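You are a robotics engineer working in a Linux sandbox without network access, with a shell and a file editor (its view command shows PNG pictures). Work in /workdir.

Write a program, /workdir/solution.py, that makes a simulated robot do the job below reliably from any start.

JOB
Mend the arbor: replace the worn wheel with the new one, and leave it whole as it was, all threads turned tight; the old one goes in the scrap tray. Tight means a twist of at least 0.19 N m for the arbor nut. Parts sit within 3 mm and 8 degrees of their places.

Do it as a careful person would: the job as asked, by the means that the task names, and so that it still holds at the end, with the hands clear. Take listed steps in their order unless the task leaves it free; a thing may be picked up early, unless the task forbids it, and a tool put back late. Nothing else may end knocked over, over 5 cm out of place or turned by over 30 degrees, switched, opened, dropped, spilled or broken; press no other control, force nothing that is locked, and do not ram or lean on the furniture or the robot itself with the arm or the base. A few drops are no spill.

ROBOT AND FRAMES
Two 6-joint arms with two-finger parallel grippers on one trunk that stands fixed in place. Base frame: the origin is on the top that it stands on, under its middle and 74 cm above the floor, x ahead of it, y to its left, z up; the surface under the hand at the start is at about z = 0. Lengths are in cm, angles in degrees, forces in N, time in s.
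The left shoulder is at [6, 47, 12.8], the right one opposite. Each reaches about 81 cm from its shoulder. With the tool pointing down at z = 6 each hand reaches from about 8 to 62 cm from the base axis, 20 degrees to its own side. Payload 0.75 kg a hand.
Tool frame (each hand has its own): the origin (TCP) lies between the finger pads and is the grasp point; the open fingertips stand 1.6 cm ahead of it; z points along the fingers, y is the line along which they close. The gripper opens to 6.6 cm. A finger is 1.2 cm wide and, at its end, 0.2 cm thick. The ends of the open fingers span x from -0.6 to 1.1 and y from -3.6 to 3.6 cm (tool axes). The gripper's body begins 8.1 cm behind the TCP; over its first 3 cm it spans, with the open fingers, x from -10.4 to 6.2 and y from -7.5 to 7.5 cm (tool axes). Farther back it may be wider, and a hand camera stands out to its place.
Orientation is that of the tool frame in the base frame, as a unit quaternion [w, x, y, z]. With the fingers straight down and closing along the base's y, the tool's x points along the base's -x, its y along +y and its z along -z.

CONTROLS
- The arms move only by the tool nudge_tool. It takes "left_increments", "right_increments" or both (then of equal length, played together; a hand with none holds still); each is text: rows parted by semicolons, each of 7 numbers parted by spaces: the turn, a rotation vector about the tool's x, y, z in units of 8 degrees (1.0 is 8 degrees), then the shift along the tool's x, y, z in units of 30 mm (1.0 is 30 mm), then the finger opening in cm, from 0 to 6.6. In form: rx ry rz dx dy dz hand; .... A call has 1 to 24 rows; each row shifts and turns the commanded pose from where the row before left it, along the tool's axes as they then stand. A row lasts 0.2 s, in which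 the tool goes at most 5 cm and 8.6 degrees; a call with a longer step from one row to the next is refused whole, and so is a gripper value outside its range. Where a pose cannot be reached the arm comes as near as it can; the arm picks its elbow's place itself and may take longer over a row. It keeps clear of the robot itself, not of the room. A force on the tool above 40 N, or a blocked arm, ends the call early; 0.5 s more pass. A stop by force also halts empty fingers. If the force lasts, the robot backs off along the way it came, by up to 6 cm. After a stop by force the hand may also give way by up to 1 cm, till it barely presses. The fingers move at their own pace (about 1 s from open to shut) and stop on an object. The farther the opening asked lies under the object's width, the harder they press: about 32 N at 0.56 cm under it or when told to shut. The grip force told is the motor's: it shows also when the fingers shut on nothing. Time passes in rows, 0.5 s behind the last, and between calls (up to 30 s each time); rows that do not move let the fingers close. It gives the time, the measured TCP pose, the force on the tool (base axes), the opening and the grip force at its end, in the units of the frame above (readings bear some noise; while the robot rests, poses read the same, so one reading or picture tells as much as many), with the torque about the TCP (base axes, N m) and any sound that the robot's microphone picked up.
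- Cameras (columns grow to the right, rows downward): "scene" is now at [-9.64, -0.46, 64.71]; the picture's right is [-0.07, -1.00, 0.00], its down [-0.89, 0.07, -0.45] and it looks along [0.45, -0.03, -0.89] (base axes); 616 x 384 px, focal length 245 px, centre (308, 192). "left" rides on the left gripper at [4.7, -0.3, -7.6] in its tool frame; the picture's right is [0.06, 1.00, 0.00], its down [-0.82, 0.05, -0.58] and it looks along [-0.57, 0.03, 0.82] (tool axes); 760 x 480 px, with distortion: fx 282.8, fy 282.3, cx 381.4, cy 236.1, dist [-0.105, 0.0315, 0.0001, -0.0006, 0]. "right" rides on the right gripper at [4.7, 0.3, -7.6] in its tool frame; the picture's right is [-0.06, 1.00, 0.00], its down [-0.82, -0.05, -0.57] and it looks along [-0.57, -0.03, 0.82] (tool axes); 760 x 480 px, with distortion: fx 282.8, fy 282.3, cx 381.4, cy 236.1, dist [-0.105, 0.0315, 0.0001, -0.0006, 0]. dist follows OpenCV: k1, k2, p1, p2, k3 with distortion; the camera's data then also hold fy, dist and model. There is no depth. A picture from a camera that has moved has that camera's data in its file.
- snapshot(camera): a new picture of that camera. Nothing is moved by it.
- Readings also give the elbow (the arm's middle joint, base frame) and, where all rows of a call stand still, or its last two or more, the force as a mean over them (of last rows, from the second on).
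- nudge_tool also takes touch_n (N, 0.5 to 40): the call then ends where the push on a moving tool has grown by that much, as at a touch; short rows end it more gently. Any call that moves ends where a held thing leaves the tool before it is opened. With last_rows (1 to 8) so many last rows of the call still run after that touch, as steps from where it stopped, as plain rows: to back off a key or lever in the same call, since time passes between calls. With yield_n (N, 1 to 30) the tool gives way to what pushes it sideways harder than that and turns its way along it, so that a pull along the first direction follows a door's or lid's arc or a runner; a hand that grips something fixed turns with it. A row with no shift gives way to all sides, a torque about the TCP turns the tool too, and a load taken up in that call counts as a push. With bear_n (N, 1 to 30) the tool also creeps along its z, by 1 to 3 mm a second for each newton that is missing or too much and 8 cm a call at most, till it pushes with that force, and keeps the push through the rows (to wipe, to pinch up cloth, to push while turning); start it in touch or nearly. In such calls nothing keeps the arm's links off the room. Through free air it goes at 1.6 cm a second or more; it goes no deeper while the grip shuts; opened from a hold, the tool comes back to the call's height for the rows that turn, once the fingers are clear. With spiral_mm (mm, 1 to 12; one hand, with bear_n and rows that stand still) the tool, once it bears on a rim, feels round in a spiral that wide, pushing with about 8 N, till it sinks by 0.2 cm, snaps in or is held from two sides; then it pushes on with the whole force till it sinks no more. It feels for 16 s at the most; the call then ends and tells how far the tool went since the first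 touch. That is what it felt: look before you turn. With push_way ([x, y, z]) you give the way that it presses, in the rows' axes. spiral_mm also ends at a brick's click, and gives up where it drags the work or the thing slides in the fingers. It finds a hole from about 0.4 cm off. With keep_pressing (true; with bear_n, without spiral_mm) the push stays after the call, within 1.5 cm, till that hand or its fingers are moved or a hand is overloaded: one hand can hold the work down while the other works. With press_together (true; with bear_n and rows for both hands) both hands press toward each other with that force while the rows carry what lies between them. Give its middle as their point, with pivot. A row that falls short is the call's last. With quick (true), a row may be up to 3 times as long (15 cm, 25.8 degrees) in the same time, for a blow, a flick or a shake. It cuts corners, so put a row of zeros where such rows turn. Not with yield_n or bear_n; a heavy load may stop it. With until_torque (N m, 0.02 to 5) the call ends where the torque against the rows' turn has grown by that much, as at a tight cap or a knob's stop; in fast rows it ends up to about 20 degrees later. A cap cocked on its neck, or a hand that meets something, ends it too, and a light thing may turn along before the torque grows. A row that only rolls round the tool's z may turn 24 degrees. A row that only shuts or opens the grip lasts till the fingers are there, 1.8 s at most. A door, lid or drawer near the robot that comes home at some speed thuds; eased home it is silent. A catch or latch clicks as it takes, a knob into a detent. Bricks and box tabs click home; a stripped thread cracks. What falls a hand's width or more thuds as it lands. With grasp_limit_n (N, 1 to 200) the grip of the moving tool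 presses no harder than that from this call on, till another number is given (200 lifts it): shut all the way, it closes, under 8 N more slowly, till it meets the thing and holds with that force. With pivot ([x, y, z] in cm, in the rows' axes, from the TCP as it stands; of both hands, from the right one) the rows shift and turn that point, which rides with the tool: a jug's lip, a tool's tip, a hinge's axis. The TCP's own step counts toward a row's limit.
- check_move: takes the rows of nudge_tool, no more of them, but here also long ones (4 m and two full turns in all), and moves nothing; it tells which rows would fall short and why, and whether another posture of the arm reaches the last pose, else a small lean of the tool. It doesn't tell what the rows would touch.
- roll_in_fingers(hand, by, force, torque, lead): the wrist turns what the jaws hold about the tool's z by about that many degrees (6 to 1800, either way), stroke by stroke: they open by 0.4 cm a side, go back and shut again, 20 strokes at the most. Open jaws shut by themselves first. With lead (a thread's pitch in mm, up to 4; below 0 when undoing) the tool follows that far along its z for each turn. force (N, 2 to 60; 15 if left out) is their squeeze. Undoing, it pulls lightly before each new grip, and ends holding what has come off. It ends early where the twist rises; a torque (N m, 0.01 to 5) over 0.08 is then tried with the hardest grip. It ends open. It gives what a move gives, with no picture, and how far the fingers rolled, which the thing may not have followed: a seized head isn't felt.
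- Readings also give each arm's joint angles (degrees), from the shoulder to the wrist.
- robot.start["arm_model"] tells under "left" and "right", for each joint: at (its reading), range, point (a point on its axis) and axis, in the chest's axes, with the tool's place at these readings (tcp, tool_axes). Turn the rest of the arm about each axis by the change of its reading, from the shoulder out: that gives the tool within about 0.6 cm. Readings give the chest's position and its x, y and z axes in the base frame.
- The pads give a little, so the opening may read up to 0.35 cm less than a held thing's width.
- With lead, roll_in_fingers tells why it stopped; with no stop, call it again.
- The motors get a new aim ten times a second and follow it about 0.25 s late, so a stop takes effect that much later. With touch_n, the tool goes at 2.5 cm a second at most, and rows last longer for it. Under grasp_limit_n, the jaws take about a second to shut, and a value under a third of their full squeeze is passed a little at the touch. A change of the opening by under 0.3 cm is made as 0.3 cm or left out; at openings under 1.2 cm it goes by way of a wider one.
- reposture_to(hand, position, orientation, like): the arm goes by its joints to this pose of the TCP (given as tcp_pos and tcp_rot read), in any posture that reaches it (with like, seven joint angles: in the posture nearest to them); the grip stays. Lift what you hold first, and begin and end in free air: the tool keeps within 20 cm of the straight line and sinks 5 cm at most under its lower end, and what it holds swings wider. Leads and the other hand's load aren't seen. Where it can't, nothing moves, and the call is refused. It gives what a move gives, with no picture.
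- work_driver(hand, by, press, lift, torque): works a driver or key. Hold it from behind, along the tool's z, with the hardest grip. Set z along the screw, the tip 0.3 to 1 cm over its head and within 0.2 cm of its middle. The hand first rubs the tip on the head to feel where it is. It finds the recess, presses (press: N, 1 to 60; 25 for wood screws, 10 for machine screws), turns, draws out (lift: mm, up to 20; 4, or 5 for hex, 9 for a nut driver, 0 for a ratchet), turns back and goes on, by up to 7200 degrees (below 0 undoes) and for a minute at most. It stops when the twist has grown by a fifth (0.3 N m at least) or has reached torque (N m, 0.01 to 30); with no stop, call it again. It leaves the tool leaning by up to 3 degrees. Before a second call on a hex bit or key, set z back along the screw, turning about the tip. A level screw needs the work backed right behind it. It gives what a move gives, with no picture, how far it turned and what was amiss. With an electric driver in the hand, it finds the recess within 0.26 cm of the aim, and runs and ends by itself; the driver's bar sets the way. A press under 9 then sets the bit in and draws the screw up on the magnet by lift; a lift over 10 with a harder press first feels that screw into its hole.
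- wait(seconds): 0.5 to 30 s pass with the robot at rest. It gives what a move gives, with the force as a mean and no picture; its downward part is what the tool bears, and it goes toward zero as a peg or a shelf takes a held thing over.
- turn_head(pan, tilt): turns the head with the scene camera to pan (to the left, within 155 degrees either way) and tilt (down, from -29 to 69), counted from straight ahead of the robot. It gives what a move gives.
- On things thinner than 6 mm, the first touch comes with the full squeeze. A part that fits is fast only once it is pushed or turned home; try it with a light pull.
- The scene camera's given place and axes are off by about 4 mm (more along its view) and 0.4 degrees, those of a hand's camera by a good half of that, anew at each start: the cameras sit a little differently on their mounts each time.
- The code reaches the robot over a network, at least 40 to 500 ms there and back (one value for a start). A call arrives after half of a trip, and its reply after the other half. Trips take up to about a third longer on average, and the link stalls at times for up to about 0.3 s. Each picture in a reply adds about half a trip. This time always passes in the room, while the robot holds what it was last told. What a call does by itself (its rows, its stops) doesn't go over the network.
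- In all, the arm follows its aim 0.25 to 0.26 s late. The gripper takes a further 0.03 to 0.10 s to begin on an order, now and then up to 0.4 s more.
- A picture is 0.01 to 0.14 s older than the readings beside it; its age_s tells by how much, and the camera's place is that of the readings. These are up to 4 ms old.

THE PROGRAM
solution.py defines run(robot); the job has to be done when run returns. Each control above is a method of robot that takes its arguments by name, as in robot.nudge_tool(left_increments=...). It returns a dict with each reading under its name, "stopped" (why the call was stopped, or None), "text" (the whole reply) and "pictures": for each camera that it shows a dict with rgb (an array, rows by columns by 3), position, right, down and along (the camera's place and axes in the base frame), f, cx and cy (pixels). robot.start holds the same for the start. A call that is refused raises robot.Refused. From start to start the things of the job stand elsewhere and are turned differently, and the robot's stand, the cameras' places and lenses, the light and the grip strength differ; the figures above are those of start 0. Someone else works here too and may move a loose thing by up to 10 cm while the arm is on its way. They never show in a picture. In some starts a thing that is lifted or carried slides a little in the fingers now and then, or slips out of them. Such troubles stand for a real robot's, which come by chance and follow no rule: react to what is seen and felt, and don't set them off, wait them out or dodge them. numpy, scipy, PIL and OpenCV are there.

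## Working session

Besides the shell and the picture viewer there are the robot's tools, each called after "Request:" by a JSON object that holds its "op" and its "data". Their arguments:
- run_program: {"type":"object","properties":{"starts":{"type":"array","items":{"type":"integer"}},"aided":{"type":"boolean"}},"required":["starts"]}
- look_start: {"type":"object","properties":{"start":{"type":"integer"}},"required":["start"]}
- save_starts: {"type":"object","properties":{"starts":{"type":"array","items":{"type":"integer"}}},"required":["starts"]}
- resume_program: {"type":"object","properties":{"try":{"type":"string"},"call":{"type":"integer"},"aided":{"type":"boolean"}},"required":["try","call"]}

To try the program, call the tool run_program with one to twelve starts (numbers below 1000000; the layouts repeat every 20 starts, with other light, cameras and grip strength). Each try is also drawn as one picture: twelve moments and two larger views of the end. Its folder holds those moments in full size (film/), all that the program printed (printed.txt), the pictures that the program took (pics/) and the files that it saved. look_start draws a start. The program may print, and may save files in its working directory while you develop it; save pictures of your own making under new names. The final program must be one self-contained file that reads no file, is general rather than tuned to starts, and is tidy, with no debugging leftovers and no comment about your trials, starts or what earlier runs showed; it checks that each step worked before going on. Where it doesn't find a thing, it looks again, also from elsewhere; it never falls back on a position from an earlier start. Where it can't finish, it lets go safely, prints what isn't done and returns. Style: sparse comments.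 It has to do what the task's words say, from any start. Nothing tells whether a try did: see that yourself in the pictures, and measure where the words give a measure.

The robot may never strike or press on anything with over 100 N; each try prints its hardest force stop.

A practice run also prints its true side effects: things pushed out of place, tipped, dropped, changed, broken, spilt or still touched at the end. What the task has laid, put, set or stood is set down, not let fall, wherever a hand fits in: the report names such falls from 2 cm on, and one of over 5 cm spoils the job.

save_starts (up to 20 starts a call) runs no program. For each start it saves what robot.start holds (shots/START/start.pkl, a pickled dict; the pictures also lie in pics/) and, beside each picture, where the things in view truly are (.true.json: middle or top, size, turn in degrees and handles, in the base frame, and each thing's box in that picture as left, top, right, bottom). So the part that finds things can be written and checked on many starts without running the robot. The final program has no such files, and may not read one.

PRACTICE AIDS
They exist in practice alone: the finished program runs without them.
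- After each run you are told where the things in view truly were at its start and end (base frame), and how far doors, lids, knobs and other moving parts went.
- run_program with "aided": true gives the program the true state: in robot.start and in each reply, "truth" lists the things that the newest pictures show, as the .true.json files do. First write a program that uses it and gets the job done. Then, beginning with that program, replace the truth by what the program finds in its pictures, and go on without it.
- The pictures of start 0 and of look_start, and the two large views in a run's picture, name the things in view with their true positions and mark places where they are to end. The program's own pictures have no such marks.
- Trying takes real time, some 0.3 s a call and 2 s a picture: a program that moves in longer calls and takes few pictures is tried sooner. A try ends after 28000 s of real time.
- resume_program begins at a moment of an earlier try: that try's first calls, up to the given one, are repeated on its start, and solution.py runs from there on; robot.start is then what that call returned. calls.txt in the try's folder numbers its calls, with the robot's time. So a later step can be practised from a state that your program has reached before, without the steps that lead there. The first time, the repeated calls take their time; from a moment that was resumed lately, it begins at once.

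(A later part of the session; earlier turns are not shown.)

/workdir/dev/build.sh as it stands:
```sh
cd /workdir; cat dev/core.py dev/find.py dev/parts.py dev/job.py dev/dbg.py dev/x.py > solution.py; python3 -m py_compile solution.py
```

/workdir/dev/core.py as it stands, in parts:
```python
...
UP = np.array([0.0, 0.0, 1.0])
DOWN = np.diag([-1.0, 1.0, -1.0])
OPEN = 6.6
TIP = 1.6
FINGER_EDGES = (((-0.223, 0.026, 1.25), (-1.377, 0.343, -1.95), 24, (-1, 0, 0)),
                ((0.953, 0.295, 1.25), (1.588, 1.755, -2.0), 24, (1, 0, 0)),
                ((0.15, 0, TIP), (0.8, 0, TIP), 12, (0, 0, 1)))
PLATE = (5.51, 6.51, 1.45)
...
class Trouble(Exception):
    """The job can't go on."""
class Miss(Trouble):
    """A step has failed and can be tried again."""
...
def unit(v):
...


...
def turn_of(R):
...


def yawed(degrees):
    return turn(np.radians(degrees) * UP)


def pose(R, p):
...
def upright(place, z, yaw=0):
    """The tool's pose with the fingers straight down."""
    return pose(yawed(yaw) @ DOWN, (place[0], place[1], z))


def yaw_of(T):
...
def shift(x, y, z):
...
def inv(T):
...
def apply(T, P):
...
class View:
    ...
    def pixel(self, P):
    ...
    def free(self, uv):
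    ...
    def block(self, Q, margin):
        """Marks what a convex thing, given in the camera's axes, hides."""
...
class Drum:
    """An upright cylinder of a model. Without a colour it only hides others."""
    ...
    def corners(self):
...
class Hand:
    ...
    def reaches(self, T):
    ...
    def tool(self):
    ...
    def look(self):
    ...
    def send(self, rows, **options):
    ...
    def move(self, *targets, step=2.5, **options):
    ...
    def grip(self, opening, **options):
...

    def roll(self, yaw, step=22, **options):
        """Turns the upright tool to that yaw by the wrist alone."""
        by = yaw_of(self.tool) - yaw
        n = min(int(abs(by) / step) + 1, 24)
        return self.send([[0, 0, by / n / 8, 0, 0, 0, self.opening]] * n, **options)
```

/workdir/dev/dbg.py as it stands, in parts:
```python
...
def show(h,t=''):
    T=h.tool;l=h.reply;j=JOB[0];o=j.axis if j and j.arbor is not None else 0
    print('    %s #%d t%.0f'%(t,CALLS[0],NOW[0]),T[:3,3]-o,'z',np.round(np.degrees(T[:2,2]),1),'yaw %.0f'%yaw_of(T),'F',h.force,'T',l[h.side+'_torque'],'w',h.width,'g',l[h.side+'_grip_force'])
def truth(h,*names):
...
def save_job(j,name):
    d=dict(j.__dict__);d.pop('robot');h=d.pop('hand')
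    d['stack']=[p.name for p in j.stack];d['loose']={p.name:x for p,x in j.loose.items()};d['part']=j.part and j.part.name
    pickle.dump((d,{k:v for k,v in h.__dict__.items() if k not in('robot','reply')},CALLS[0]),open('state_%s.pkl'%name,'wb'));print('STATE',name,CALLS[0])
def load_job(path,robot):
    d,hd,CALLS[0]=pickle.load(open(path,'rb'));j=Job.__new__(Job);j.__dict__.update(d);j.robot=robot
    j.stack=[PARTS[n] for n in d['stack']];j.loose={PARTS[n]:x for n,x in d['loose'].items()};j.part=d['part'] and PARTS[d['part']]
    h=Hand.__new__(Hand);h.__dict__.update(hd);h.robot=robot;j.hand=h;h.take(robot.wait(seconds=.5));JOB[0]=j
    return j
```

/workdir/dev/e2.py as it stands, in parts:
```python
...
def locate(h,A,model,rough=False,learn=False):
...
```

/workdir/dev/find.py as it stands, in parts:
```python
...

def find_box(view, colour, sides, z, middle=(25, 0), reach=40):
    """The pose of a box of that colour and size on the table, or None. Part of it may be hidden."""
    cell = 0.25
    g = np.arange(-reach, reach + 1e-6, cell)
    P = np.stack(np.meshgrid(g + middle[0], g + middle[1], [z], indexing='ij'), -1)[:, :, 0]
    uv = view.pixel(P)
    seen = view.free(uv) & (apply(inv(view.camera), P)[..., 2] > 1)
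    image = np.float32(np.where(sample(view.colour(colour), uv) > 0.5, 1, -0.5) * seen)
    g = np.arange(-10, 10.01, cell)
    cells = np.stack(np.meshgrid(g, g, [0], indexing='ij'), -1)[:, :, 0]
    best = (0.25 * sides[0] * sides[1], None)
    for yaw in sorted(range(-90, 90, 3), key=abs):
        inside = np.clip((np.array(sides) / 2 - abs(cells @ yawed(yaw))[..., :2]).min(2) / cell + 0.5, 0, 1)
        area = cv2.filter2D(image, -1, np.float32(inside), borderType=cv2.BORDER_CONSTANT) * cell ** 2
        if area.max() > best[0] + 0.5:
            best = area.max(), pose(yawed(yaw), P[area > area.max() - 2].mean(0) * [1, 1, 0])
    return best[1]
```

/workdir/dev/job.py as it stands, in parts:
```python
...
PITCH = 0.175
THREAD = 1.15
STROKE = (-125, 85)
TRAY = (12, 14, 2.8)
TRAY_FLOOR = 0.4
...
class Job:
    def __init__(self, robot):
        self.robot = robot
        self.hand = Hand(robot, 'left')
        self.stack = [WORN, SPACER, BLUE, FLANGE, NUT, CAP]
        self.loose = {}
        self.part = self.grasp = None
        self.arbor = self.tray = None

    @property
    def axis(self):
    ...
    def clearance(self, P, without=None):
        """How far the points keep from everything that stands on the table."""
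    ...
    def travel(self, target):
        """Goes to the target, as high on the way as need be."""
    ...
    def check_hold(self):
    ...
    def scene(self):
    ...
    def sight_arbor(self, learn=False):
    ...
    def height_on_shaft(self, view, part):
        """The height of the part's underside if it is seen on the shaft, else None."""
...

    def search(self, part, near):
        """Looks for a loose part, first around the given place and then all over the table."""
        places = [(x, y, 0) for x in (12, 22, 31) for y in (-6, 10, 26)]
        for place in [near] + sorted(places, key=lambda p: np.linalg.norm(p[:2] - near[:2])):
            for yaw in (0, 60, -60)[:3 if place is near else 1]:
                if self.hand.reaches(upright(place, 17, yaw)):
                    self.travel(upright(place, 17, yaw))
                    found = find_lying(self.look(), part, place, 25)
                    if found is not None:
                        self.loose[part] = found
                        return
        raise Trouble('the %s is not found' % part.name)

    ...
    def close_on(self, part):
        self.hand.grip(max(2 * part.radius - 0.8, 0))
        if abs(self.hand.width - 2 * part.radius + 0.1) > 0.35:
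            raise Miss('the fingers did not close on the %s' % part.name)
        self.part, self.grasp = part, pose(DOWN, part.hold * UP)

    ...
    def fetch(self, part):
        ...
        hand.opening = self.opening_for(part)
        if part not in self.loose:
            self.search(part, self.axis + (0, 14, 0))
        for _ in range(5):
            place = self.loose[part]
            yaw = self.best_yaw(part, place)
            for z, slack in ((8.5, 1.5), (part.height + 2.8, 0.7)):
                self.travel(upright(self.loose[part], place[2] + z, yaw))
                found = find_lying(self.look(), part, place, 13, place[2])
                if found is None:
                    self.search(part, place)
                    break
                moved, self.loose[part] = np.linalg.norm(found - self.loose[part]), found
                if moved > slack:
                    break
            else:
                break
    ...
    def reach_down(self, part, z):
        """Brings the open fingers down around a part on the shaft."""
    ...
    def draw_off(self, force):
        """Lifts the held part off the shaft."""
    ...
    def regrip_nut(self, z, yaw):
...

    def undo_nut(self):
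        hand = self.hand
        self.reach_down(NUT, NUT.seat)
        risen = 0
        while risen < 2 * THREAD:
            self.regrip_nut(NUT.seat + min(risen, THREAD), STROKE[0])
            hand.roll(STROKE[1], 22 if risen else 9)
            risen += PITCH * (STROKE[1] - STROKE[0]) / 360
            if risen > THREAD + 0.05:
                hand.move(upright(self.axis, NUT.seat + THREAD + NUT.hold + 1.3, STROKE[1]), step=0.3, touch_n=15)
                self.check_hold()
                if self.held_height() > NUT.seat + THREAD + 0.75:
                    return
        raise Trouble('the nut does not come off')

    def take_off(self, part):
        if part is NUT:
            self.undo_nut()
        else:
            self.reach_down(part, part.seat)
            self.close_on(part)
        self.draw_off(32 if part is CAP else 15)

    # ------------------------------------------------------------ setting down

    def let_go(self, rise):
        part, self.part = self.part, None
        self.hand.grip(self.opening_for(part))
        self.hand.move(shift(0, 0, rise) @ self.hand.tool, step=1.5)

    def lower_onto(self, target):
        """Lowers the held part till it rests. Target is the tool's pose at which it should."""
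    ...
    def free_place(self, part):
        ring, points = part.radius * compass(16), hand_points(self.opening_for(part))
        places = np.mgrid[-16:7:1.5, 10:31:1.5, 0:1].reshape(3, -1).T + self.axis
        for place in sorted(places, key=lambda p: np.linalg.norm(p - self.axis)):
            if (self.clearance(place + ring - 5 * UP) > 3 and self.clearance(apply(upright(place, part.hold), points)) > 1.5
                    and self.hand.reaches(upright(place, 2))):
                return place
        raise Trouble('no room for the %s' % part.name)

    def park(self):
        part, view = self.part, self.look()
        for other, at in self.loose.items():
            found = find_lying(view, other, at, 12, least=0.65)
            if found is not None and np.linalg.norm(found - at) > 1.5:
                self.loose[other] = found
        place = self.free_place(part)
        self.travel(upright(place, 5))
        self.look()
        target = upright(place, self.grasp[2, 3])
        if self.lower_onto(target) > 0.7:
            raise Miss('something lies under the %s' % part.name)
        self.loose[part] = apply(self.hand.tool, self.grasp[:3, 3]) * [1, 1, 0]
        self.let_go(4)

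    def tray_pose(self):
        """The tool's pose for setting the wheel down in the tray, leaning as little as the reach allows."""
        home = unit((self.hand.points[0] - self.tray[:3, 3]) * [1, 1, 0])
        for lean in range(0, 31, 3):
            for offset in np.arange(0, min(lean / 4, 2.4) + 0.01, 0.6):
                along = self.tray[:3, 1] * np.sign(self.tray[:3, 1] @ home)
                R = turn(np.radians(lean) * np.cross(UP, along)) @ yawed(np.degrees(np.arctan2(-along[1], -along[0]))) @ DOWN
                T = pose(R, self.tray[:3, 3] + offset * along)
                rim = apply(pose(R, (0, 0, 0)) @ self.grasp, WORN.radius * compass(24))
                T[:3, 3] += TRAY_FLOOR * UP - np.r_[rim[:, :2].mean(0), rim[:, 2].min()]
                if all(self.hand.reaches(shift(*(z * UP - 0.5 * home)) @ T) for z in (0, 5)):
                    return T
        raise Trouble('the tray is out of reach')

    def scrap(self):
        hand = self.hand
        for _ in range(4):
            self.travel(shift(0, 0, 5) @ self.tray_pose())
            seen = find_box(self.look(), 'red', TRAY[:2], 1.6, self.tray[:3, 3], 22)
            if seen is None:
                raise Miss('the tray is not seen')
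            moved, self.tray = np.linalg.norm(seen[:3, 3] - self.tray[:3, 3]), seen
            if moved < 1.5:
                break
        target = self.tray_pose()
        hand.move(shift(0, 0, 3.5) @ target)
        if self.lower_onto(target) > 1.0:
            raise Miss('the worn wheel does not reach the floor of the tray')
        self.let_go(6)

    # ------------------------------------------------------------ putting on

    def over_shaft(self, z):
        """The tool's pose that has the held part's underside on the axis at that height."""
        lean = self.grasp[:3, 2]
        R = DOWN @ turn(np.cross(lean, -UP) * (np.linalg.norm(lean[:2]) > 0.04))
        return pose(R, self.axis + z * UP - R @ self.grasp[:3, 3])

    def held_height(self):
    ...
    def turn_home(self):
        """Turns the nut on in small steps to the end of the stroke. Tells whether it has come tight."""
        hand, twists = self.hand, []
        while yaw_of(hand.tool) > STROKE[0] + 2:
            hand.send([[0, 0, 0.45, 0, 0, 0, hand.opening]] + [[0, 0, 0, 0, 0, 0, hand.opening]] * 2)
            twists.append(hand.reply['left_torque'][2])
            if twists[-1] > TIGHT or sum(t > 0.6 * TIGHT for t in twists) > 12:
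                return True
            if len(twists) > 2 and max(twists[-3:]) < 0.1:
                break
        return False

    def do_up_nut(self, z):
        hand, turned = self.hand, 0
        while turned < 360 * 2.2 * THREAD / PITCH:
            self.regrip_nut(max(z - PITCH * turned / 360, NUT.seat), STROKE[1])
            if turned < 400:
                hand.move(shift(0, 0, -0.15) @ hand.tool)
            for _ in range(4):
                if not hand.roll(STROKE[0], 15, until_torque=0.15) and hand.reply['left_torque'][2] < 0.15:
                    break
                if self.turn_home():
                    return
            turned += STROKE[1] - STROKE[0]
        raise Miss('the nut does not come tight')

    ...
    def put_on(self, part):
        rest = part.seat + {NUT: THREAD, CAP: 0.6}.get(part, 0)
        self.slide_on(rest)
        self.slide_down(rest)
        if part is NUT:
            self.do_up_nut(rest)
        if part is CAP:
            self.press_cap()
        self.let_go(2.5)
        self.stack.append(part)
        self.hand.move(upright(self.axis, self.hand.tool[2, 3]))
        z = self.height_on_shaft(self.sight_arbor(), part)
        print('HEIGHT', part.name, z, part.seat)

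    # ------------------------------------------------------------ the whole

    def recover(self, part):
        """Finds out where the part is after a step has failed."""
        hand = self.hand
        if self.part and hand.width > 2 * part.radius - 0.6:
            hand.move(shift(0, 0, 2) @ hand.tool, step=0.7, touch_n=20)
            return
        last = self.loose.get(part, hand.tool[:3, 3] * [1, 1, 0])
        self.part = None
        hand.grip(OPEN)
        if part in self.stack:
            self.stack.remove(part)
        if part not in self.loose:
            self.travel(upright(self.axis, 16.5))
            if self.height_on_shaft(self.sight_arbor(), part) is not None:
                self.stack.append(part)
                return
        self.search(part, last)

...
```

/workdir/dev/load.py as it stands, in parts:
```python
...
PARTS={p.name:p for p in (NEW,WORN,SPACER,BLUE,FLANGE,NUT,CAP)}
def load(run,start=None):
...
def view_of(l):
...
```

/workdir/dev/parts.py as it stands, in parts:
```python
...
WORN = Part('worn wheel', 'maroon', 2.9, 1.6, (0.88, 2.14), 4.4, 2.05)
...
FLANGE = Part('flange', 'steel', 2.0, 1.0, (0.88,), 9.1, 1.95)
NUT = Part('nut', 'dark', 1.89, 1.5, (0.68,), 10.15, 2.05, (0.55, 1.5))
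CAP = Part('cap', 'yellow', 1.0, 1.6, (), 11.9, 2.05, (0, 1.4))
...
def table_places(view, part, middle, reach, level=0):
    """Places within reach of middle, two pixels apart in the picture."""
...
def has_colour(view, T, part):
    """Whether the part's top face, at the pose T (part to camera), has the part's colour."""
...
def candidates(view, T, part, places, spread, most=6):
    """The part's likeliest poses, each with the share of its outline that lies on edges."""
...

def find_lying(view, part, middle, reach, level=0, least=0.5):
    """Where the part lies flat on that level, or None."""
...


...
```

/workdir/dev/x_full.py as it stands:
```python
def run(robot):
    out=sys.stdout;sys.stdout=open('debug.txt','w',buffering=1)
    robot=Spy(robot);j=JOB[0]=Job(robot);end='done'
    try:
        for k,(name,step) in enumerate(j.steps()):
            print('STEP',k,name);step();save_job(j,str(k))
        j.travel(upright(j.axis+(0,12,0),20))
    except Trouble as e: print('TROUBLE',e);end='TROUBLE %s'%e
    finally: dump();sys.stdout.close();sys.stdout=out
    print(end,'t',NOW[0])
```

```bash
cd /workdir; cat > /tmp/a.py <<'EOF'
exec(open('/workdir/dev/load.py').read())
NAMES={'arbor nut':NUT,'arbor flange':FLANGE}
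for run,s in ((15,1),(15,2),(15,4),(15,9),(13,0),(11,0)):
    try: L=load(run,s)
    except Exception as e: print(run,s,e);continue
    for k,l in enumerate(L):
        if l['side']=='scene' or 'A' not in l or l['A'] is None: continue
        T=l.get('truth') or []
        ax=[t for t in T if t['name']=='arbor flange' and abs(t['centre'][2]-3.9)<.1]
        off=l['A'][:3,3]-np.array([round(l['A'][0,3]/5-.4)*5+2,round(l['A'][1,3]/5)*5,0])
        v=None
        for t in T:
            if t['name'] in NAMES and t['centre'][2]<1.2:
                if v is None:
                    v=view_of(l)
                    if l['part']: p=PARTS[l['part']];v.block(apply(inv(l['mount'])@l['grasp'],Drum(None,p.radius,0,p.height).corners()),4)
                at=np.array(t['centre'])*[1,1,0]+off
                if not v.free(v.pixel(at[None]+UP))[0]: continue
                o=[]
                for p in (NUT,FLANGE):
                    c=list(candidates(v,inv(v.camera),p,table_places(v,p,at,1.5),[0.3,0.3,0.25,0.5,0.5,0.01],1))
                    o.append('%s -'%p.name if not c else '%s sh %.2f sc %.2f col %d z %.2f'%(p.name,c[0][1],c[0][2],has_colour(v,c[0][0],p),apply(v.camera,c[0][0][:3,3])[2]))
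                print(run,s,k,t['name'][6:],'d %.0f'%np.linalg.norm(at-v.camera[:3,3]),*o,sep=' | ')
EOF
python3 /tmp/a.py | grep -v 'nut - | flange -'
```

```text
15 | 1 | 17 | nut | d 15 | nut sh 0.70 sc 0.77 col 1 z 0.22 | flange sh 0.58 sc 0.73 col 1 z 0.07
15 | 2 | 14 | nut | d 27 | nut sh 0.86 sc 0.77 col 1 z -0.05 | flange sh 0.67 sc 0.73 col 0 z -0.49
15 | 2 | 15 | nut | d 24 | nut sh 0.76 sc 0.80 col 1 z 0.07 | flange sh 0.56 sc 0.70 col 0 z -0.26
15 | 2 | 16 | nut | d 26 | nut sh 0.80 sc 0.76 col 1 z -0.04 | flange sh 0.68 sc 0.71 col 0 z -0.41
15 | 2 | 18 | flange | d 32 | nut sh 0.77 sc 0.62 col 1 z 0.32 | flange sh 0.74 sc 0.64 col 1 z -0.05
15 | 2 | 18 | nut | d 27 | nut sh 0.82 sc 0.77 col 1 z 0.03 | flange sh 0.72 sc 0.70 col 0 z -0.46
15 | 2 | 19 | flange | d 29 | nut sh 0.77 sc 0.62 col 1 z 0.26 | flange sh 0.72 sc 0.66 col 1 z -0.03
15 | 2 | 19 | nut | d 23 | nut sh 0.72 sc 0.78 col 1 z 0.09 | flange sh 0.46 sc 0.68 col 0 z 0.08
15 | 2 | 20 | flange | d 31 | nut sh 0.75 sc 0.66 col 1 z 0.23 | flange sh 0.71 sc 0.63 col 1 z -0.13
15 | 2 | 20 | nut | d 26 | nut sh 0.80 sc 0.81 col 1 z -0.03 | flange sh 0.60 sc 0.70 col 0 z -0.43
15 | 2 | 21 | flange | d 23 | nut sh 0.68 sc 0.70 col 0 z 0.21 | flange sh 0.79 sc 0.74 col 1 z 0.10
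15 | 2 | 21 | nut | d 18 | nut sh 0.79 sc 0.83 col 1 z 0.06 | flange sh 0.61 sc 0.79 col 0 z -0.08
15 | 2 | 22 | flange | d 31 | nut sh 0.79 sc 0.60 col 1 z 0.25 | flange sh 0.74 sc 0.62 col 1 z -0.13
15 | 2 | 22 | nut | d 27 | nut sh 0.89 sc 0.78 col 1 z -0.05 | flange sh 0.60 sc 0.73 col 0 z -0.48
15 | 2 | 23 | flange | d 27 | nut sh 0.74 sc 0.65 col 1 z 0.27 | flange sh 0.75 sc 0.67 col 1 z -0.05
15 | 2 | 23 | nut | d 22 | nut sh 0.62 sc 0.77 col 1 z 0.05 | flange sh 0.50 sc 0.64 col 0 z 0.02
15 | 2 | 24 | flange | d 31 | nut sh 0.85 sc 0.60 col 1 z 0.33 | flange sh 0.74 sc 0.61 col 1 z -0.05
15 | 2 | 24 | nut | d 26 | nut sh 0.82 sc 0.77 col 1 z 0.05 | flange sh 0.67 sc 0.74 col 0 z -0.38
15 | 4 | 20 | nut | d 28 | nut sh 0.86 sc 0.77 col 1 z -0.03 | flange sh 0.76 sc 0.72 col 0 z -0.52
15 | 4 | 21 | nut | d 24 | nut sh 0.82 sc 0.76 col 1 z 0.02 | flange sh 0.74 sc 0.73 col 0 z -0.45
15 | 4 | 22 | nut | d 27 | nut sh 0.87 sc 0.76 col 1 z 0.01 | flange sh 0.78 sc 0.74 col 0 z -0.52
15 | 4 | 23 | nut | d 18 | nut sh 0.73 sc 0.86 col 1 z 0.07 | flange sh 0.61 sc 0.75 col 0 z -0.06
15 | 4 | 24 | nut | d 28 | nut sh 0.93 sc 0.75 col 1 z -0.02 | flange sh 0.74 sc 0.72 col 0 z -0.50
15 | 4 | 25 | nut | d 24 | nut sh 0.82 sc 0.79 col 1 z 0.01 | flange sh 0.74 sc 0.76 col 0 z -0.42
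15 | 4 | 26 | nut | d 27 | nut sh 0.90 sc 0.78 col 1 z 0.03 | flange sh 0.78 sc 0.73 col 0 z -0.49
15 | 4 | 28 | nut | d 27 | nut sh 0.92 sc 0.77 col 1 z 0.02 | flange sh 0.82 sc 0.73 col 0 z -0.52
15 | 4 | 29 | nut | d 22 | nut sh 0.76 sc 0.77 col 1 z 0.04 | flange sh 0.71 sc 0.74 col 0 z -0.35
15 | 4 | 30 | nut | d 27 | nut sh 0.89 sc 0.77 col 1 z -0.01 | flange sh 0.78 sc 0.74 col 0 z -0.52
15 | 4 | 31 | flange | d 15 | nut sh 0.57 sc 0.68 col 0 z 0.09 | flange sh 0.58 sc 0.84 col 1 z -0.02
15 | 4 | 32 | nut | d 27 | nut sh 0.93 sc 0.77 col 1 z 0.03 | flange sh 0.77 sc 0.73 col 0 z -0.48
15 | 4 | 33 | nut | d 21 | nut sh 0.67 sc 0.83 col 1 z 0.05 | flange sh 0.64 sc 0.74 col 0 z -0.26
15 | 9 | 17 | nut | d 27 | nut sh 0.86 sc 0.82 col 1 z -0.07 | flange sh 0.58 sc 0.74 col 0 z -0.51
15 | 9 | 18 | nut | d 24 | nut sh 0.75 sc 0.82 col 1 z 0.00 | flange sh 0.51 sc 0.71 col 0 z -0.05
15 | 9 | 19 | nut | d 27 | nut sh 0.82 sc 0.80 col 1 z -0.03 | flange sh 0.69 sc 0.74 col 0 z -0.47
15 | 9 | 20 | nut | d 18 | nut sh 0.75 sc 0.81 col 1 z 0.16 | flange sh 0.61 sc 0.72 col 0 z 0.08
15 | 9 | 21 | nut | d 27 | nut sh 0.85 sc 0.79 col 1 z -0.01 | flange sh 0.62 sc 0.71 col 0 z -0.42
15 | 9 | 22 | nut | d 23 | nut sh 0.69 sc 0.81 col 1 z 0.14 | flange sh 0.54 sc 0.70 col 0 z -0.21
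15 | 9 | 23 | nut | d 27 | nut sh 0.85 sc 0.80 col 1 z -0.01 | flange sh 0.63 sc 0.73 col 0 z -0.44
15 | 9 | 25 | nut | d 27 | nut sh 0.85 sc 0.79 col 1 z -0.00 | flange sh 0.68 sc 0.74 col 0 z -0.49
15 | 9 | 26 | nut | d 22 | nut sh 0.69 sc 0.85 col 1 z 0.21 | flange sh 0.51 sc 0.70 col 0 z 0.03
15 | 9 | 27 | nut | d 27 | nut sh 0.85 sc 0.79 col 1 z -0.06 | flange sh 0.72 sc 0.74 col 0 z -0.52
15 | 9 | 28 | flange | d 15 | nut sh 0.37 sc 0.72 col 0 z 0.16 | flange sh 0.64 sc 0.88 col 1 z -0.17
15 | 9 | 29 | nut | d 27 | nut sh 0.86 sc 0.81 col 1 z -0.06 | flange sh 0.59 sc 0.72 col 0 z -0.43
15 | 9 | 30 | nut | d 21 | nut sh 0.54 sc 0.83 col 1 z 0.15 | flange sh 0.45 sc 0.66 col 0 z 0.04
13 | 0 | 0 | flange | d 26 | nut sh 0.55 sc 0.63 col 0 z 0.04 | flange sh 0.61 sc 0.66 col 1 z -0.11
13 | 0 | 0 | nut | d 20 | nut sh 0.80 sc 0.87 col 1 z 0.04 | flange sh 0.50 sc 0.81 col 1 z -0.12
13 | 0 | 1 | flange | d 24 | nut sh 0.56 sc 0.56 col 0 z -0.08 | flange sh 0.60 sc 0.63 col 1 z -0.02
13 | 0 | 1 | nut | d 17 | nut sh 0.73 sc 0.82 col 1 z 0.06 | flange sh 0.57 sc 0.75 col 1 z -0.03
13 | 0 | 3 | flange | d 31 | nut sh 0.84 sc 0.74 col 1 z 0.22 | flange sh 0.85 sc 0.79 col 1 z 0.10
13 | 0 | 3 | nut | d 30 | nut sh 0.69 sc 0.83 col 1 z 0.10 | flange sh 0.50 sc 0.76 col 0 z 0.10
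13 | 0 | 5 | flange | d 29 | nut sh 0.78 sc 0.69 col 1 z 0.26 | flange sh 0.85 sc 0.76 col 1 z 0.14
13 | 0 | 7 | nut | d 33 | nut sh 0.75 sc 0.85 col 1 z 0.08 | flange sh 0.51 sc 0.79 col 0 z -0.18
13 | 0 | 8 | nut | d 28 | nut sh 0.63 sc 0.76 col 1 z 0.11 | flange sh 0.44 sc 0.66 col 0 z 0.01
13 | 0 | 9 | flange | d 26 | nut sh 0.44 sc 0.56 col 0 z 0.14 | flange sh 0.61 sc 0.61 col 1 z 0.11
13 | 0 | 9 | nut | d 21 | nut sh 0.90 sc 0.92 col 1 z 0.10 | flange sh 0.64 sc 0.85 col 0 z -0.05
13 | 0 | 10 | flange | d 24 | nut sh 0.39 sc 0.49 col 0 z 0.03 | flange sh 0.59 sc 0.55 col 1 z 0.06
13 | 0 | 10 | nut | d 17 | nut sh 0.85 sc 0.83 col 1 z 0.14 | flange sh 0.58 sc 0.75 col 0 z 0.10
13 | 0 | 11 | nut | d 33 | nut sh 0.75 sc 0.85 col 1 z 0.02 | flange sh 0.65 sc 0.74 col 0 z -0.15
13 | 0 | 12 | nut | d 29 | nut sh 0.59 sc 0.85 col 1 z 0.01 | flange sh 0.46 sc 0.71 col 0 z 0.02
13 | 0 | 13 | nut | d 21 | nut sh 0.64 sc 0.87 col 1 z 0.02 | flange sh 0.54 sc 0.76 col 0 z 0.07
13 | 0 | 14 | nut | d 18 | nut sh 0.64 sc 0.83 col 1 z -0.00 | flange sh 0.46 sc 0.71 col 0 z 0.02
13 | 0 | 15 | nut | d 33 | nut sh 0.78 sc 0.84 col 1 z 0.07 | flange sh 0.54 sc 0.74 col 0 z -0.14
13 | 0 | 16 | nut | d 30 | nut sh 0.56 sc 0.81 col 1 z 0.08 | flange sh 0.50 sc 0.71 col 0 z -0.08
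13 | 0 | 17 | flange | d 17 | nut sh 0.57 sc 0.81 col 0 z 0.08 | flange sh 0.76 sc 0.85 col 1 z -0.16
13 | 0 | 18 | flange | d 13 | nut sh 0.70 sc 0.69 col 0 z 0.05 | flange sh 0.79 sc 0.78 col 1 z -0.09
13 | 0 | 19 | nut | d 33 | nut sh 0.73 sc 0.82 col 1 z 0.07 | flange sh 0.55 sc 0.74 col 0 z -0.11
13 | 0 | 20 | nut | d 31 | nut sh 0.66 sc 0.82 col 1 z 0.10 | flange sh 0.51 sc 0.73 col 0 z -0.07
13 | 0 | 21 | nut | d 18 | nut sh 0.84 sc 0.70 col 1 z 0.33 | flange sh 0.59 sc 0.72 col 1 z -0.02
13 | 0 | 22 | nut | d 26 | nut sh 0.84 sc 0.75 col 1 z 0.08 | flange sh 0.68 sc 0.79 col 1 z -0.35
13 | 0 | 23 | nut | d 26 | nut sh 0.87 sc 0.79 col 1 z 0.07 | flange sh 0.89 sc 0.81 col 0 z -0.47
13 | 0 | 24 | nut | d 18 | nut sh 0.87 sc 0.75 col 1 z 0.16 | flange sh 0.75 sc 0.73 col 0 z -0.18
13 | 0 | 25 | nut | d 14 | nut sh 0.81 sc 0.74 col 1 z 0.18 | flange sh 0.72 sc 0.71 col 0 z 0.04Traceback (most recent call last):
  File "/tmp/a.py", line 16, in <module>
    if l['part']: p=PARTS[l['part']];v.block(apply(inv(l['mount'])@l['grasp'],Drum(None,p.radius,0,p.height).corners()),4)
       ~^^^^^^^^
KeyError: 'part'
```

```bash
cd /workdir; python3 - <<'EOF'
import re
def sub(path,a,b,n=1):
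    s=open(path).read();assert s.count(a)>=1,(path,a);open(path,'w').write(s.replace(a,b) if n==0 else s.replace(a,b,n))
c='dev/core.py'
sub(c,"TIP = 1.6\n","TIP = 1.6\nPAD = np.array([0.3, 0.0, 0.0])\n")
sub(c,'''    """The tool's pose with the fingers straight down."""
    return pose(yawed(yaw) @ DOWN, (place[0], place[1], z))''','''    """The tool's pose with the fingers straight down and the middle of their pads over the place."""
    return pose(yawed(yaw) @ DOWN, (place[0], place[1], z)) @ shift(*-PAD)''')
sub(c,'''        """Turns the upright tool to that yaw by the wrist alone."""
        by = yaw_of(self.tool) - yaw
        n = min(int(abs(by) / step) + 1, 24)
        return self.send([[0, 0, by / n / 8, 0, 0, 0, self.opening]] * n, **options)''','''        """Turns the upright tool about the middle of the pads to that yaw."""
        by = yaw_of(self.tool) - yaw
        n = min(int(abs(by) / step) + 1, 24 - rest)
        rows = [[0, 0, by / n / 8, 0, 0, 0, self.opening]] * n + [[0, 0, 0, 0, 0, 0, self.opening]] * rest
        return self.send(rows, pivot=PAD.tolist(), **options)''')
sub(c,"def roll(self, yaw, step=22, **options)","def roll(self, yaw, step=22, rest=0, **options)")
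f='dev/find.py'
sub(f,"middle=(25, 0), reach=40):","middle=(25, 0), reach=40, yaws=range(-90, 90, 3)):")
sub(f,"sorted(range(-90, 90, 3), key=abs)","sorted(yaws, key=lambda yaw: abs(yaw - np.mean(yaws) - 1))")
p='dev/parts.py'
s=open(p).read()
i=s.index('def find_lying')
s=s[:i]+'''def sightings(view, part, places, most=6):
    """Places where the part seems to lie flat, each with a mark for the likeness."""
    for fit, share, score in candidates(view, inv(view.camera), part, places, [0.3, 0.3, 0.25, 0.5, 0.5, 0.01], most):
        if share > 0.45 and has_colour(view, fit, part):
            at = apply(view.camera, fit[:3, 3])
            yield score - 0.3 * abs(at[2] - places[0, 2]), at


def find_lying(view, part, middle, reach, level=0, taken=()):
    """Where the part lies flat on that level, or None. Taken are the places of other parts."""
    places = table_places(view, part, middle, reach, level)
    for at in taken:
        places = places[np.linalg.norm((places - at)[:, :2], axis=1) > 1.8]
    twin = {NUT: FLANGE, FLANGE: NUT}.get(part) if reach > 3 else None
    for mark, at in sorted(sightings(view, part, places, 6 if reach > 3 else 1), key=lambda s: -s[0]):
        if not twin or all(m < mark for m, _ in sightings(view, twin, table_places(view, twin, at, 1.5, level), 1)):
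            return at
    return None


def find_held(view, mount, part):
    """The pose of the part between the fingers, in the tool's frame, or None."""
    places = np.mgrid[-1.3:1.31:0.06, -0.1:0.11:0.1, -1.3:1.11:0.1].reshape(3, -1).T - PAD - part.hold * UP
    for fit, share, _ in candidates(view, inv(mount) @ pose(DOWN, (0, 0, 0)), part, places, [0.3, 0.1, 0.3, 0.5, 2, 0.01], 1):
        if share > 0.4:
            return mount @ fit
    return None
'''
open(p,'w').write(s)

j='dev/job.py'
sub(j,"        self.loose = {}\n","        self.loose = {}\n        self.raised = {}\n        self.cluttered = []\n")
sub(j,'''    def search(self, part, near):''','''    def locate(self, view, part, near, reach):
        """Where the loose part lies in the picture, or None. It is first looked for at the given place."""
        taken = [at for other, at in self.loose.items() if other is not part]
        for within in (2, reach):
            found = find_lying(view, part, near, within, self.level_at(near), taken)
            if found is not None:
                return found
        return None

    def level_at(self, place):
        for T, half, level in ((self.arbor, PLATE[:2], PLATE[2]), (self.tray, np.array(TRAY[:2]) / 2, TRAY_FLOOR)):
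            if (abs(apply(inv(T), place)[:2]) < half).all():
                return level
        return 0

    def search(self, part, near):''')
sub(j,"found = find_lying(self.look(), part, place, 25)","found = self.locate(self.look(), part, np.array(place), 25)")
sub(j,"found = find_lying(self.look(), part, place, 13, place[2])","found = self.locate(self.look(), part, self.loose[part], 13)")
sub(j,"self.part, self.grasp = part, pose(DOWN, part.hold * UP)","self.part, self.grasp = part, pose(DOWN, PAD + part.hold * UP)")
s=open(j).read()
a=s.index('    def undo_nut(self):');b=s.index('    # ------------------------------------------------------------ setting down')
s=s[:a]+'''    def undo_nut(self, z):
        hand, free = self.hand, NUT.seat + THREAD
        while z < free + 1.5 * THREAD:
            self.regrip_nut(min(z, free), STROKE[0])
            hand.roll(STROKE[1], 22 if z > NUT.seat else 9)
            self.check_hold()
            z += PITCH * (STROKE[1] - STROKE[0]) / 360
            if z > free + 0.05:
                hand.move(upright(self.axis, free + NUT.hold + 1.3, STROKE[1]), step=0.3, touch_n=15)
                self.check_hold()
                if self.held_height() > free + 0.75:
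                    return
        raise Trouble('the nut does not come off')

    def take_off(self, part):
        z = self.raised.pop(part, part.seat)
        self.reach_down(part, z)
        if part is NUT:
            self.undo_nut(z)
        else:
            self.close_on(part)
        self.draw_off(32 if part is CAP else 15)

'''+s[b:]
a=s.index('    def park(self):');b=s.index('    def tray_pose(self):')
s=s[:a]+'''    def park(self):
        part = self.part
        place = self.free_place(part)
        self.travel(upright(place, 5))
        self.look()
        if self.lower_onto(upright(place, self.grasp[2, 3])) > 0.7:
            self.cluttered.append(place)
            raise Miss('something lies under the %s' % part.name)
        self.loose[part] = apply(self.hand.tool, self.grasp[:3, 3]) * [1, 1, 0]
        self.let_go(4)

'''+s[b:]
a=s.index('    def scrap(self):');b=s.index('    # ------------------------------------------------------------ putting on')
s=s[:a]+'''    def sight_tray(self):
        """Looks at the tray from its near side, where the held wheel doesn't hide its rim."""
        for _ in range(4):
            middle = self.tray[:3, 3]
            home = unit((self.hand.points[0] - middle) * [1, 1, 0])
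            self.travel(upright(middle + 8 * home, 11, np.degrees(np.arctan2(-home[1], -home[0]))))
            yaws = np.degrees(turn_of(self.tray[:3, :3])[2]) + np.arange(-30, 31, 3)
            seen = find_box(self.look(), 'red', TRAY[:2], 1.6, middle, 22, yaws)
            if seen is None:
                seen = find_box(self.scene(), 'red', TRAY[:2], 1.6)
            if seen is not None:
                self.tray = seen
                if np.linalg.norm(seen[:3, 3] - middle) < 2:
                    return
        raise Trouble('the tray is not found')

    def scrap(self):
        self.sight_tray()
        target = self.tray_pose()
        self.travel(shift(0, 0, 4.5) @ target)
        if self.lower_onto(target) > 1.0:
            raise Miss('the worn wheel does not reach the floor of the tray')
        self.loose[WORN] = apply(self.hand.tool, self.grasp[:3, 3]) * [1, 1, 0] + TRAY_FLOOR * UP
        self.let_go(5)
        found = self.locate(self.look(), WORN, self.loose[WORN], 13)
        if found is None or self.level_at(found) != TRAY_FLOOR:
            raise Miss('the worn wheel is not seen in the tray')

'''+s[b:]
open(j,'w').write(s)
sub(j,'''self.clearance(apply(upright(place, part.hold), points)) > 1.5
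                    and self.hand.reaches(upright(place, 2))):''','''self.clearance(apply(upright(place, part.hold), points)) > 1.5
                    and all(np.linalg.norm(place - at) > 7 for at in self.cluttered) and self.hand.reaches(upright(place, 2))):''')
sub(j,'''            hand.send([[0, 0, 0.45, 0, 0, 0, hand.opening]] + [[0, 0, 0, 0, 0, 0, hand.opening]] * 2)
''','''            hand.roll(yaw_of(hand.tool) - 3.6, rest=2)
            self.check_hold()
''')
sub(j,'''            if self.height_on_shaft(self.sight_arbor(), part) is not None:
                self.stack.append(part)
                return''','''            z = self.height_on_shaft(self.sight_arbor(), part)
            if z is not None:
                self.stack.append(part)
                self.raised[part] = z if z > part.seat + 0.25 else part.seat
                return''')
sub(j,'''                if not hand.roll(STROKE[0], 15, until_torque=0.15) and hand.reply['left_torque'][2] < 0.15:
''','''                stopped = hand.roll(STROKE[0], 15, until_torque=0.15)
                self.check_hold()
                if not stopped and hand.reply['left_torque'][2] < 0.15:
''')
sub('dev/dbg.py',"d['part']=j.part and j.part.name","d['raised']={p.name:x for p,x in j.raised.items()};d['part']=j.part and j.part.name")
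sub('dev/dbg.py',"j.part=d['part'] and PARTS[d['part']]","j.raised={PARTS[n]:x for n,x in d.get('raised',{}).items()};j.cluttered=d.get('cluttered',[]);j.part=d['part'] and PARTS[d['part']]")
sub('dev/dbg.py',"print('    %s #%d t%.0f'%(t,CALLS[0],NOW[0]),T[:3,3]-o,","print('    %s #%d t%.0f'%(t,CALLS[0],NOW[0]),apply(T,PAD)-o,")
EOF
cp dev/x_full.py dev/x.py; sh dev/build.sh; grep -n "def recover" -A24 dev/job.py
```

```text
449:    def recover(self, part):
450-        """Finds out where the part is after a step has failed."""
451-        hand = self.hand
452-        if self.part and hand.width > 2 * part.radius - 0.6:
453-            hand.move(shift(0, 0, 2) @ hand.tool, step=0.7, touch_n=20)
454-            return
455-        last = self.loose.get(part, hand.tool[:3, 3] * [1, 1, 0])
456-        self.part = None
457-        hand.grip(OPEN)
458-        if part in self.stack:
459-            self.stack.remove(part)
460-        if part not in self.loose:
461-            self.travel(upright(self.axis, 16.5))
462-            z = self.height_on_shaft(self.sight_arbor(), part)
463-            if z is not None:
464-                self.stack.append(part)
465-                self.raised[part] = z if z > part.seat + 0.25 else part.seat
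466-                return
467-        self.search(part, last)
468-
469-    def bring(self, part, deliver):
470-        for _ in range(6):
471-            try:
472-                if self.part is None:
473-                    (self.take_off if part in self.stack else self.fetch)(part)
```

```bash
cd /workdir; python3 - <<'EOF'
def sub(path,a,b):
    s=open(path).read();assert s.count(a)==1,(path,a,s.count(a));open(path,'w').write(s.replace(a,b))
sub('dev/job.py','''        hand.grip(OPEN)
        if part in self.stack:''','''        hand.grip(OPEN)
        near = np.linalg.norm(hand.tool[:2, 3] - self.axis[:2]) < 8
        hand.move(shift(0, 0, max(16.5 - hand.tool[2, 3], 0) if near else 4) @ hand.tool, step=1.5)
        if part in self.stack:''')
EOF
sh dev/build.sh
```

```text
(no output)
```

Request:
{"op": "run_program", "data": {"starts": [2,3,4,7,9,13], "aided": true}}

```text
start 2: the program ran to its end; ended at 312 s after 239 calls; force stops 0; side effects: ws worn is still touched; picture: runs/018_start2/film.png
truly, at the start (base frame, cm): new wheel middle [10.3, 13.9, 0.8], turned 102.0 degrees; blue wheel middle [27.0, 5.0, 8.5], turned -90.0 degrees; arbor flange middle [27.0, 5.0, 9.6], turned -90.0 degrees; arbor nut middle [27.0, 5.0, 10.9], turned -90.0 degrees; thread cap middle [27.0, 5.0, 12.7], turned -90.0 degrees; worn wheel middle [27.0, 5.0, 5.2], turned -90.0 degrees; scrap tray top [27.0, -15.0, 0.4], turned -90.0 degrees; scrap tray middle [27.0, -15.0, 1.4], turned -90.0 degrees; leaflet middle [49.0, 22.9, 13.3], turned -75.0 degrees
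truly, at the end (base frame, cm): arbor flange middle [27.0, 5.0, 3.9], turned -90.0 degrees; new wheel middle [10.3, 13.9, 0.8], turned 102.0 degrees; wheel spacer middle [19.9, 28.3, 0.9], turned -90.0 degrees; blue wheel middle [14.2, 22.5, 0.7], turned -106.0 degrees; arbor flange middle [26.9, 25.5, 0.5], turned -105.0 degrees; arbor nut middle [21.7, 18.1, 0.8], turned 29.0 degrees; thread cap middle [27.5, 17.8, 0.8], turned -91.0 degrees; worn wheel middle [27.0, 5.2, 14.8], turned -90.0 degrees; scrap tray top [27.0, -15.0, 0.4], turned -90.0 degrees; scrap tray middle [27.0, -15.0, 1.4], turned -90.0 degrees; leaflet middle [49.0, 22.9, 13.3], turned -75.0 degrees
TROUBLE a place is out of reach t 312.1

start 3: the program ran to its end; ended at 668 s after 452 calls; force stops 0; side effects: none; picture: runs/018_start3/film.png
truly, at the start (base frame, cm): new wheel middle [5.2, 13.1, 0.8], turned -67.0 degrees; blue wheel middle [22.0, 10.0, 8.5], turned -90.0 degrees; arbor flange middle [22.0, 10.0, 9.6], turned -90.0 degrees; arbor nut middle [22.0, 10.0, 10.9], turned -90.0 degrees; thread cap middle [22.0, 10.0, 12.7], turned -90.0 degrees; worn wheel middle [22.0, 10.0, 5.2], turned -90.0 degrees; scrap tray top [22.0, -10.0, 0.4], turned -90.0 degrees; scrap tray middle [22.0, -10.0, 1.4], turned -90.0 degrees; leaflet middle [51.3, 11.6, 13.3], turned -79.0 degrees
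truly, at the end (base frame, cm): new wheel middle [22.0, 10.0, 5.2], turned -71.0 degrees; blue wheel middle [21.9, 10.0, 8.5], turned -61.0 degrees; arbor flange middle [22.0, 10.0, 9.6], turned -105.0 degrees; arbor nut middle [22.0, 10.0, 10.9], turned 35.0 degrees; thread cap middle [22.0, 10.0, 12.7], turned -91.0 degrees; worn wheel middle [22.5, -10.8, 1.2], turned 180.0 degrees; scrap tray top [22.0, -10.0, 0.4], turned -90.0 degrees; leaflet middle [51.3, 11.6, 13.3], turned -79.0 degrees; scrap tray middle [22.0, -10.0, 1.4], turned -90.0 degrees
done t 668.3

start 4: the program ran to its end; ended at 326 s after 237 calls; force stops 1, the hardest at 42 N; side effects: ws worn is still touched; picture: runs/018_start4/film.png
truly, at the start (base frame, cm): new wheel middle [18.6, 9.1, 0.8], turned 9.0 degrees; blue wheel middle [27.0, 5.0, 8.5], turned -90.0 degrees; arbor flange middle [27.0, 5.0, 9.6], turned -90.0 degrees; arbor nut middle [27.0, 5.0, 10.9], turned -90.0 degrees; thread cap middle [27.0, 5.0, 12.7], turned -90.0 degrees; worn wheel middle [27.0, 5.0, 5.2], turned -90.0 degrees; scrap tray top [27.0, -15.0, 0.4], turned -90.0 degrees; leaflet middle [47.8, 9.7, 13.3], turned -81.0 degrees; scrap tray middle [27.0, -15.0, 1.4], turned -90.0 degrees
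truly, at the end (base frame, cm): arbor flange middle [27.0, 5.0, 3.9], turned -90.0 degrees; new wheel middle [18.6, 9.1, 0.8], turned 9.0 degrees; wheel spacer middle [16.9, 23.8, 0.9], turned -90.0 degrees; blue wheel middle [27.4, 25.3, 0.7], turned -90.0 degrees; arbor flange middle [14.0, 16.2, 0.5], turned -90.0 degrees; arbor nut middle [21.6, 17.7, 0.8], turned 178.0 degrees; thread cap middle [27.3, 17.8, 0.8], turned -90.0 degrees; worn wheel middle [27.2, 4.9, 14.6], turned -90.0 degrees; scrap tray top [27.0, -15.0, 0.4], turned -90.0 degrees; leaflet middle [47.8, 9.7, 13.3], turned -81.0 degrees; scrap tray middle [27.0, -15.0, 1.4], turned -90.0 degrees
TROUBLE a place is out of reach t 325.8

start 7: the program ran to its end; ended at 410 s after 274 calls; force stops 0; side effects: none; picture: runs/018_start7/film.png
truly, at the start (base frame, cm): new wheel middle [19.2, 20.2, 0.8], turned -112.0 degrees; blue wheel middle [22.0, 10.0, 8.5], turned -90.0 degrees; arbor flange middle [22.0, 10.0, 9.6], turned -90.0 degrees; arbor nut middle [22.0, 10.0, 10.9], turned -90.0 degrees; thread cap middle [22.0, 10.0, 12.7], turned -90.0 degrees; worn wheel middle [22.0, 10.0, 5.2], turned -90.0 degrees; scrap tray top [22.0, -10.0, 0.4], turned -90.0 degrees; scrap tray middle [22.0, -10.0, 1.4], turned -90.0 degrees; leaflet middle [53.1, 23.6, 13.3], turned -101.0 degrees
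truly, at the end (base frame, cm): new wheel middle [22.0, 10.0, 5.2], turned 159.0 degrees; wheel spacer middle [7.5, 26.7, 0.9], turned -83.0 degrees; blue wheel middle [16.5, 30.2, 0.7], turned -90.0 degrees; arbor flange middle [6.2, 19.9, 0.5], turned -90.0 degrees; arbor nut middle [24.1, 27.2, 0.8], turned -159.0 degrees; thread cap middle [18.7, 25.5, 0.8], turned -94.0 degrees; worn wheel middle [22.8, -10.3, 1.2], turned -180.0 degrees; scrap tray top [22.0, -10.0, 0.4], turned -90.0 degrees; scrap tray middle [22.0, -10.0, 1.4], turned -90.0 degrees
TROUBLE the spacer does not lie still t 410.1

start 9: the program ran to its end; ended at 296 s after 202 calls; force stops 0; side effects: ws worn is still touched; picture: runs/018_start9/film.png
truly, at the start (base frame, cm): new wheel middle [36.6, 6.8, 0.8], turned 58.0 degrees; wheel spacer middle [27.0, 5.0, 6.9], turned -90.0 degrees; blue wheel middle [27.0, 5.0, 8.5], turned -90.0 degrees; arbor flange middle [27.0, 5.0, 9.6], turned -90.0 degrees; arbor nut middle [27.0, 5.0, 10.9], turned -90.0 degrees; thread cap middle [27.0, 5.0, 12.7], turned -90.0 degrees; worn wheel middle [27.0, 5.0, 5.2], turned -90.0 degrees; scrap tray top [27.0, -15.0, 0.4], turned -90.0 degrees; scrap tray middle [27.0, -15.0, 1.4], turned -90.0 degrees; leaflet middle [57.9, 5.9, 13.3], turned -99.0 degrees
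truly, at the end (base frame, cm): arbor flange middle [27.0, 5.0, 3.9], turned -90.0 degrees; new wheel middle [36.6, 6.8, 0.8], turned 58.0 degrees; wheel spacer middle [17.2, 23.8, 0.9], turned -90.0 degrees; blue wheel middle [27.9, 25.3, 0.7], turned -91.0 degrees; arbor flange middle [14.0, 16.4, 0.5], turned -90.0 degrees; arbor nut middle [21.4, 17.6, 0.8], turned -155.0 degrees; thread cap middle [27.5, 17.8, 0.8], turned -90.0 degrees; worn wheel middle [26.9, 5.2, 14.7], turned -90.0 degrees; scrap tray top [27.0, -15.0, 0.4], turned -90.0 degrees; scrap tray middle [27.0, -15.0, 1.4], turned -90.0 degrees; leaflet middle [57.9, 5.9, 13.3], turned -99.0 degrees
TROUBLE a place is out of reach t 296.4

start 13: the program ran to its end; ended at 382 s after 211 calls; force stops 0; side effects: none; picture: runs/018_start13/film.png
truly, at the start (base frame, cm): new wheel middle [8.3, 11.4, 0.8], turned -48.0 degrees; blue wheel middle [22.0, 10.0, 8.5], turned -90.0 degrees; arbor flange middle [22.0, 10.0, 9.6], turned -90.0 degrees; arbor nut middle [22.0, 10.0, 10.9], turned -90.0 degrees; thread cap middle [22.0, 10.0, 12.7], turned -90.0 degrees; worn wheel middle [22.0, 10.0, 5.2], turned -90.0 degrees; scrap tray top [22.0, -10.0, 0.4], turned -90.0 degrees; scrap tray middle [22.0, -10.0, 1.4], turned -90.0 degrees; leaflet middle [50.5, 13.1, 13.3], turned -82.0 degrees
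truly, at the end (base frame, cm): new wheel middle [8.3, 11.4, 0.8], turned -48.0 degrees; wheel spacer middle [33.2, 12.8, 1.8], turned 159.0 degrees; blue wheel middle [22.7, 30.3, 0.7], turned -90.0 degrees; arbor flange middle [7.7, 21.4, 0.5], turned -90.0 degrees; arbor nut middle [15.3, 22.7, 0.8], turned -159.0 degrees; thread cap middle [22.5, 22.8, 0.8], turned -90.0 degrees; worn wheel middle [22.0, 10.0, 5.2], turned -90.0 degrees; scrap tray top [22.0, -10.0, 0.4], turned -90.0 degrees; scrap tray middle [22.0, -10.0, 1.4], turned -90.0 degrees; leaflet middle [50.5, 13.1, 13.3], turned -82.0 degrees
TROUBLE the spacer is not found t 381.5
```

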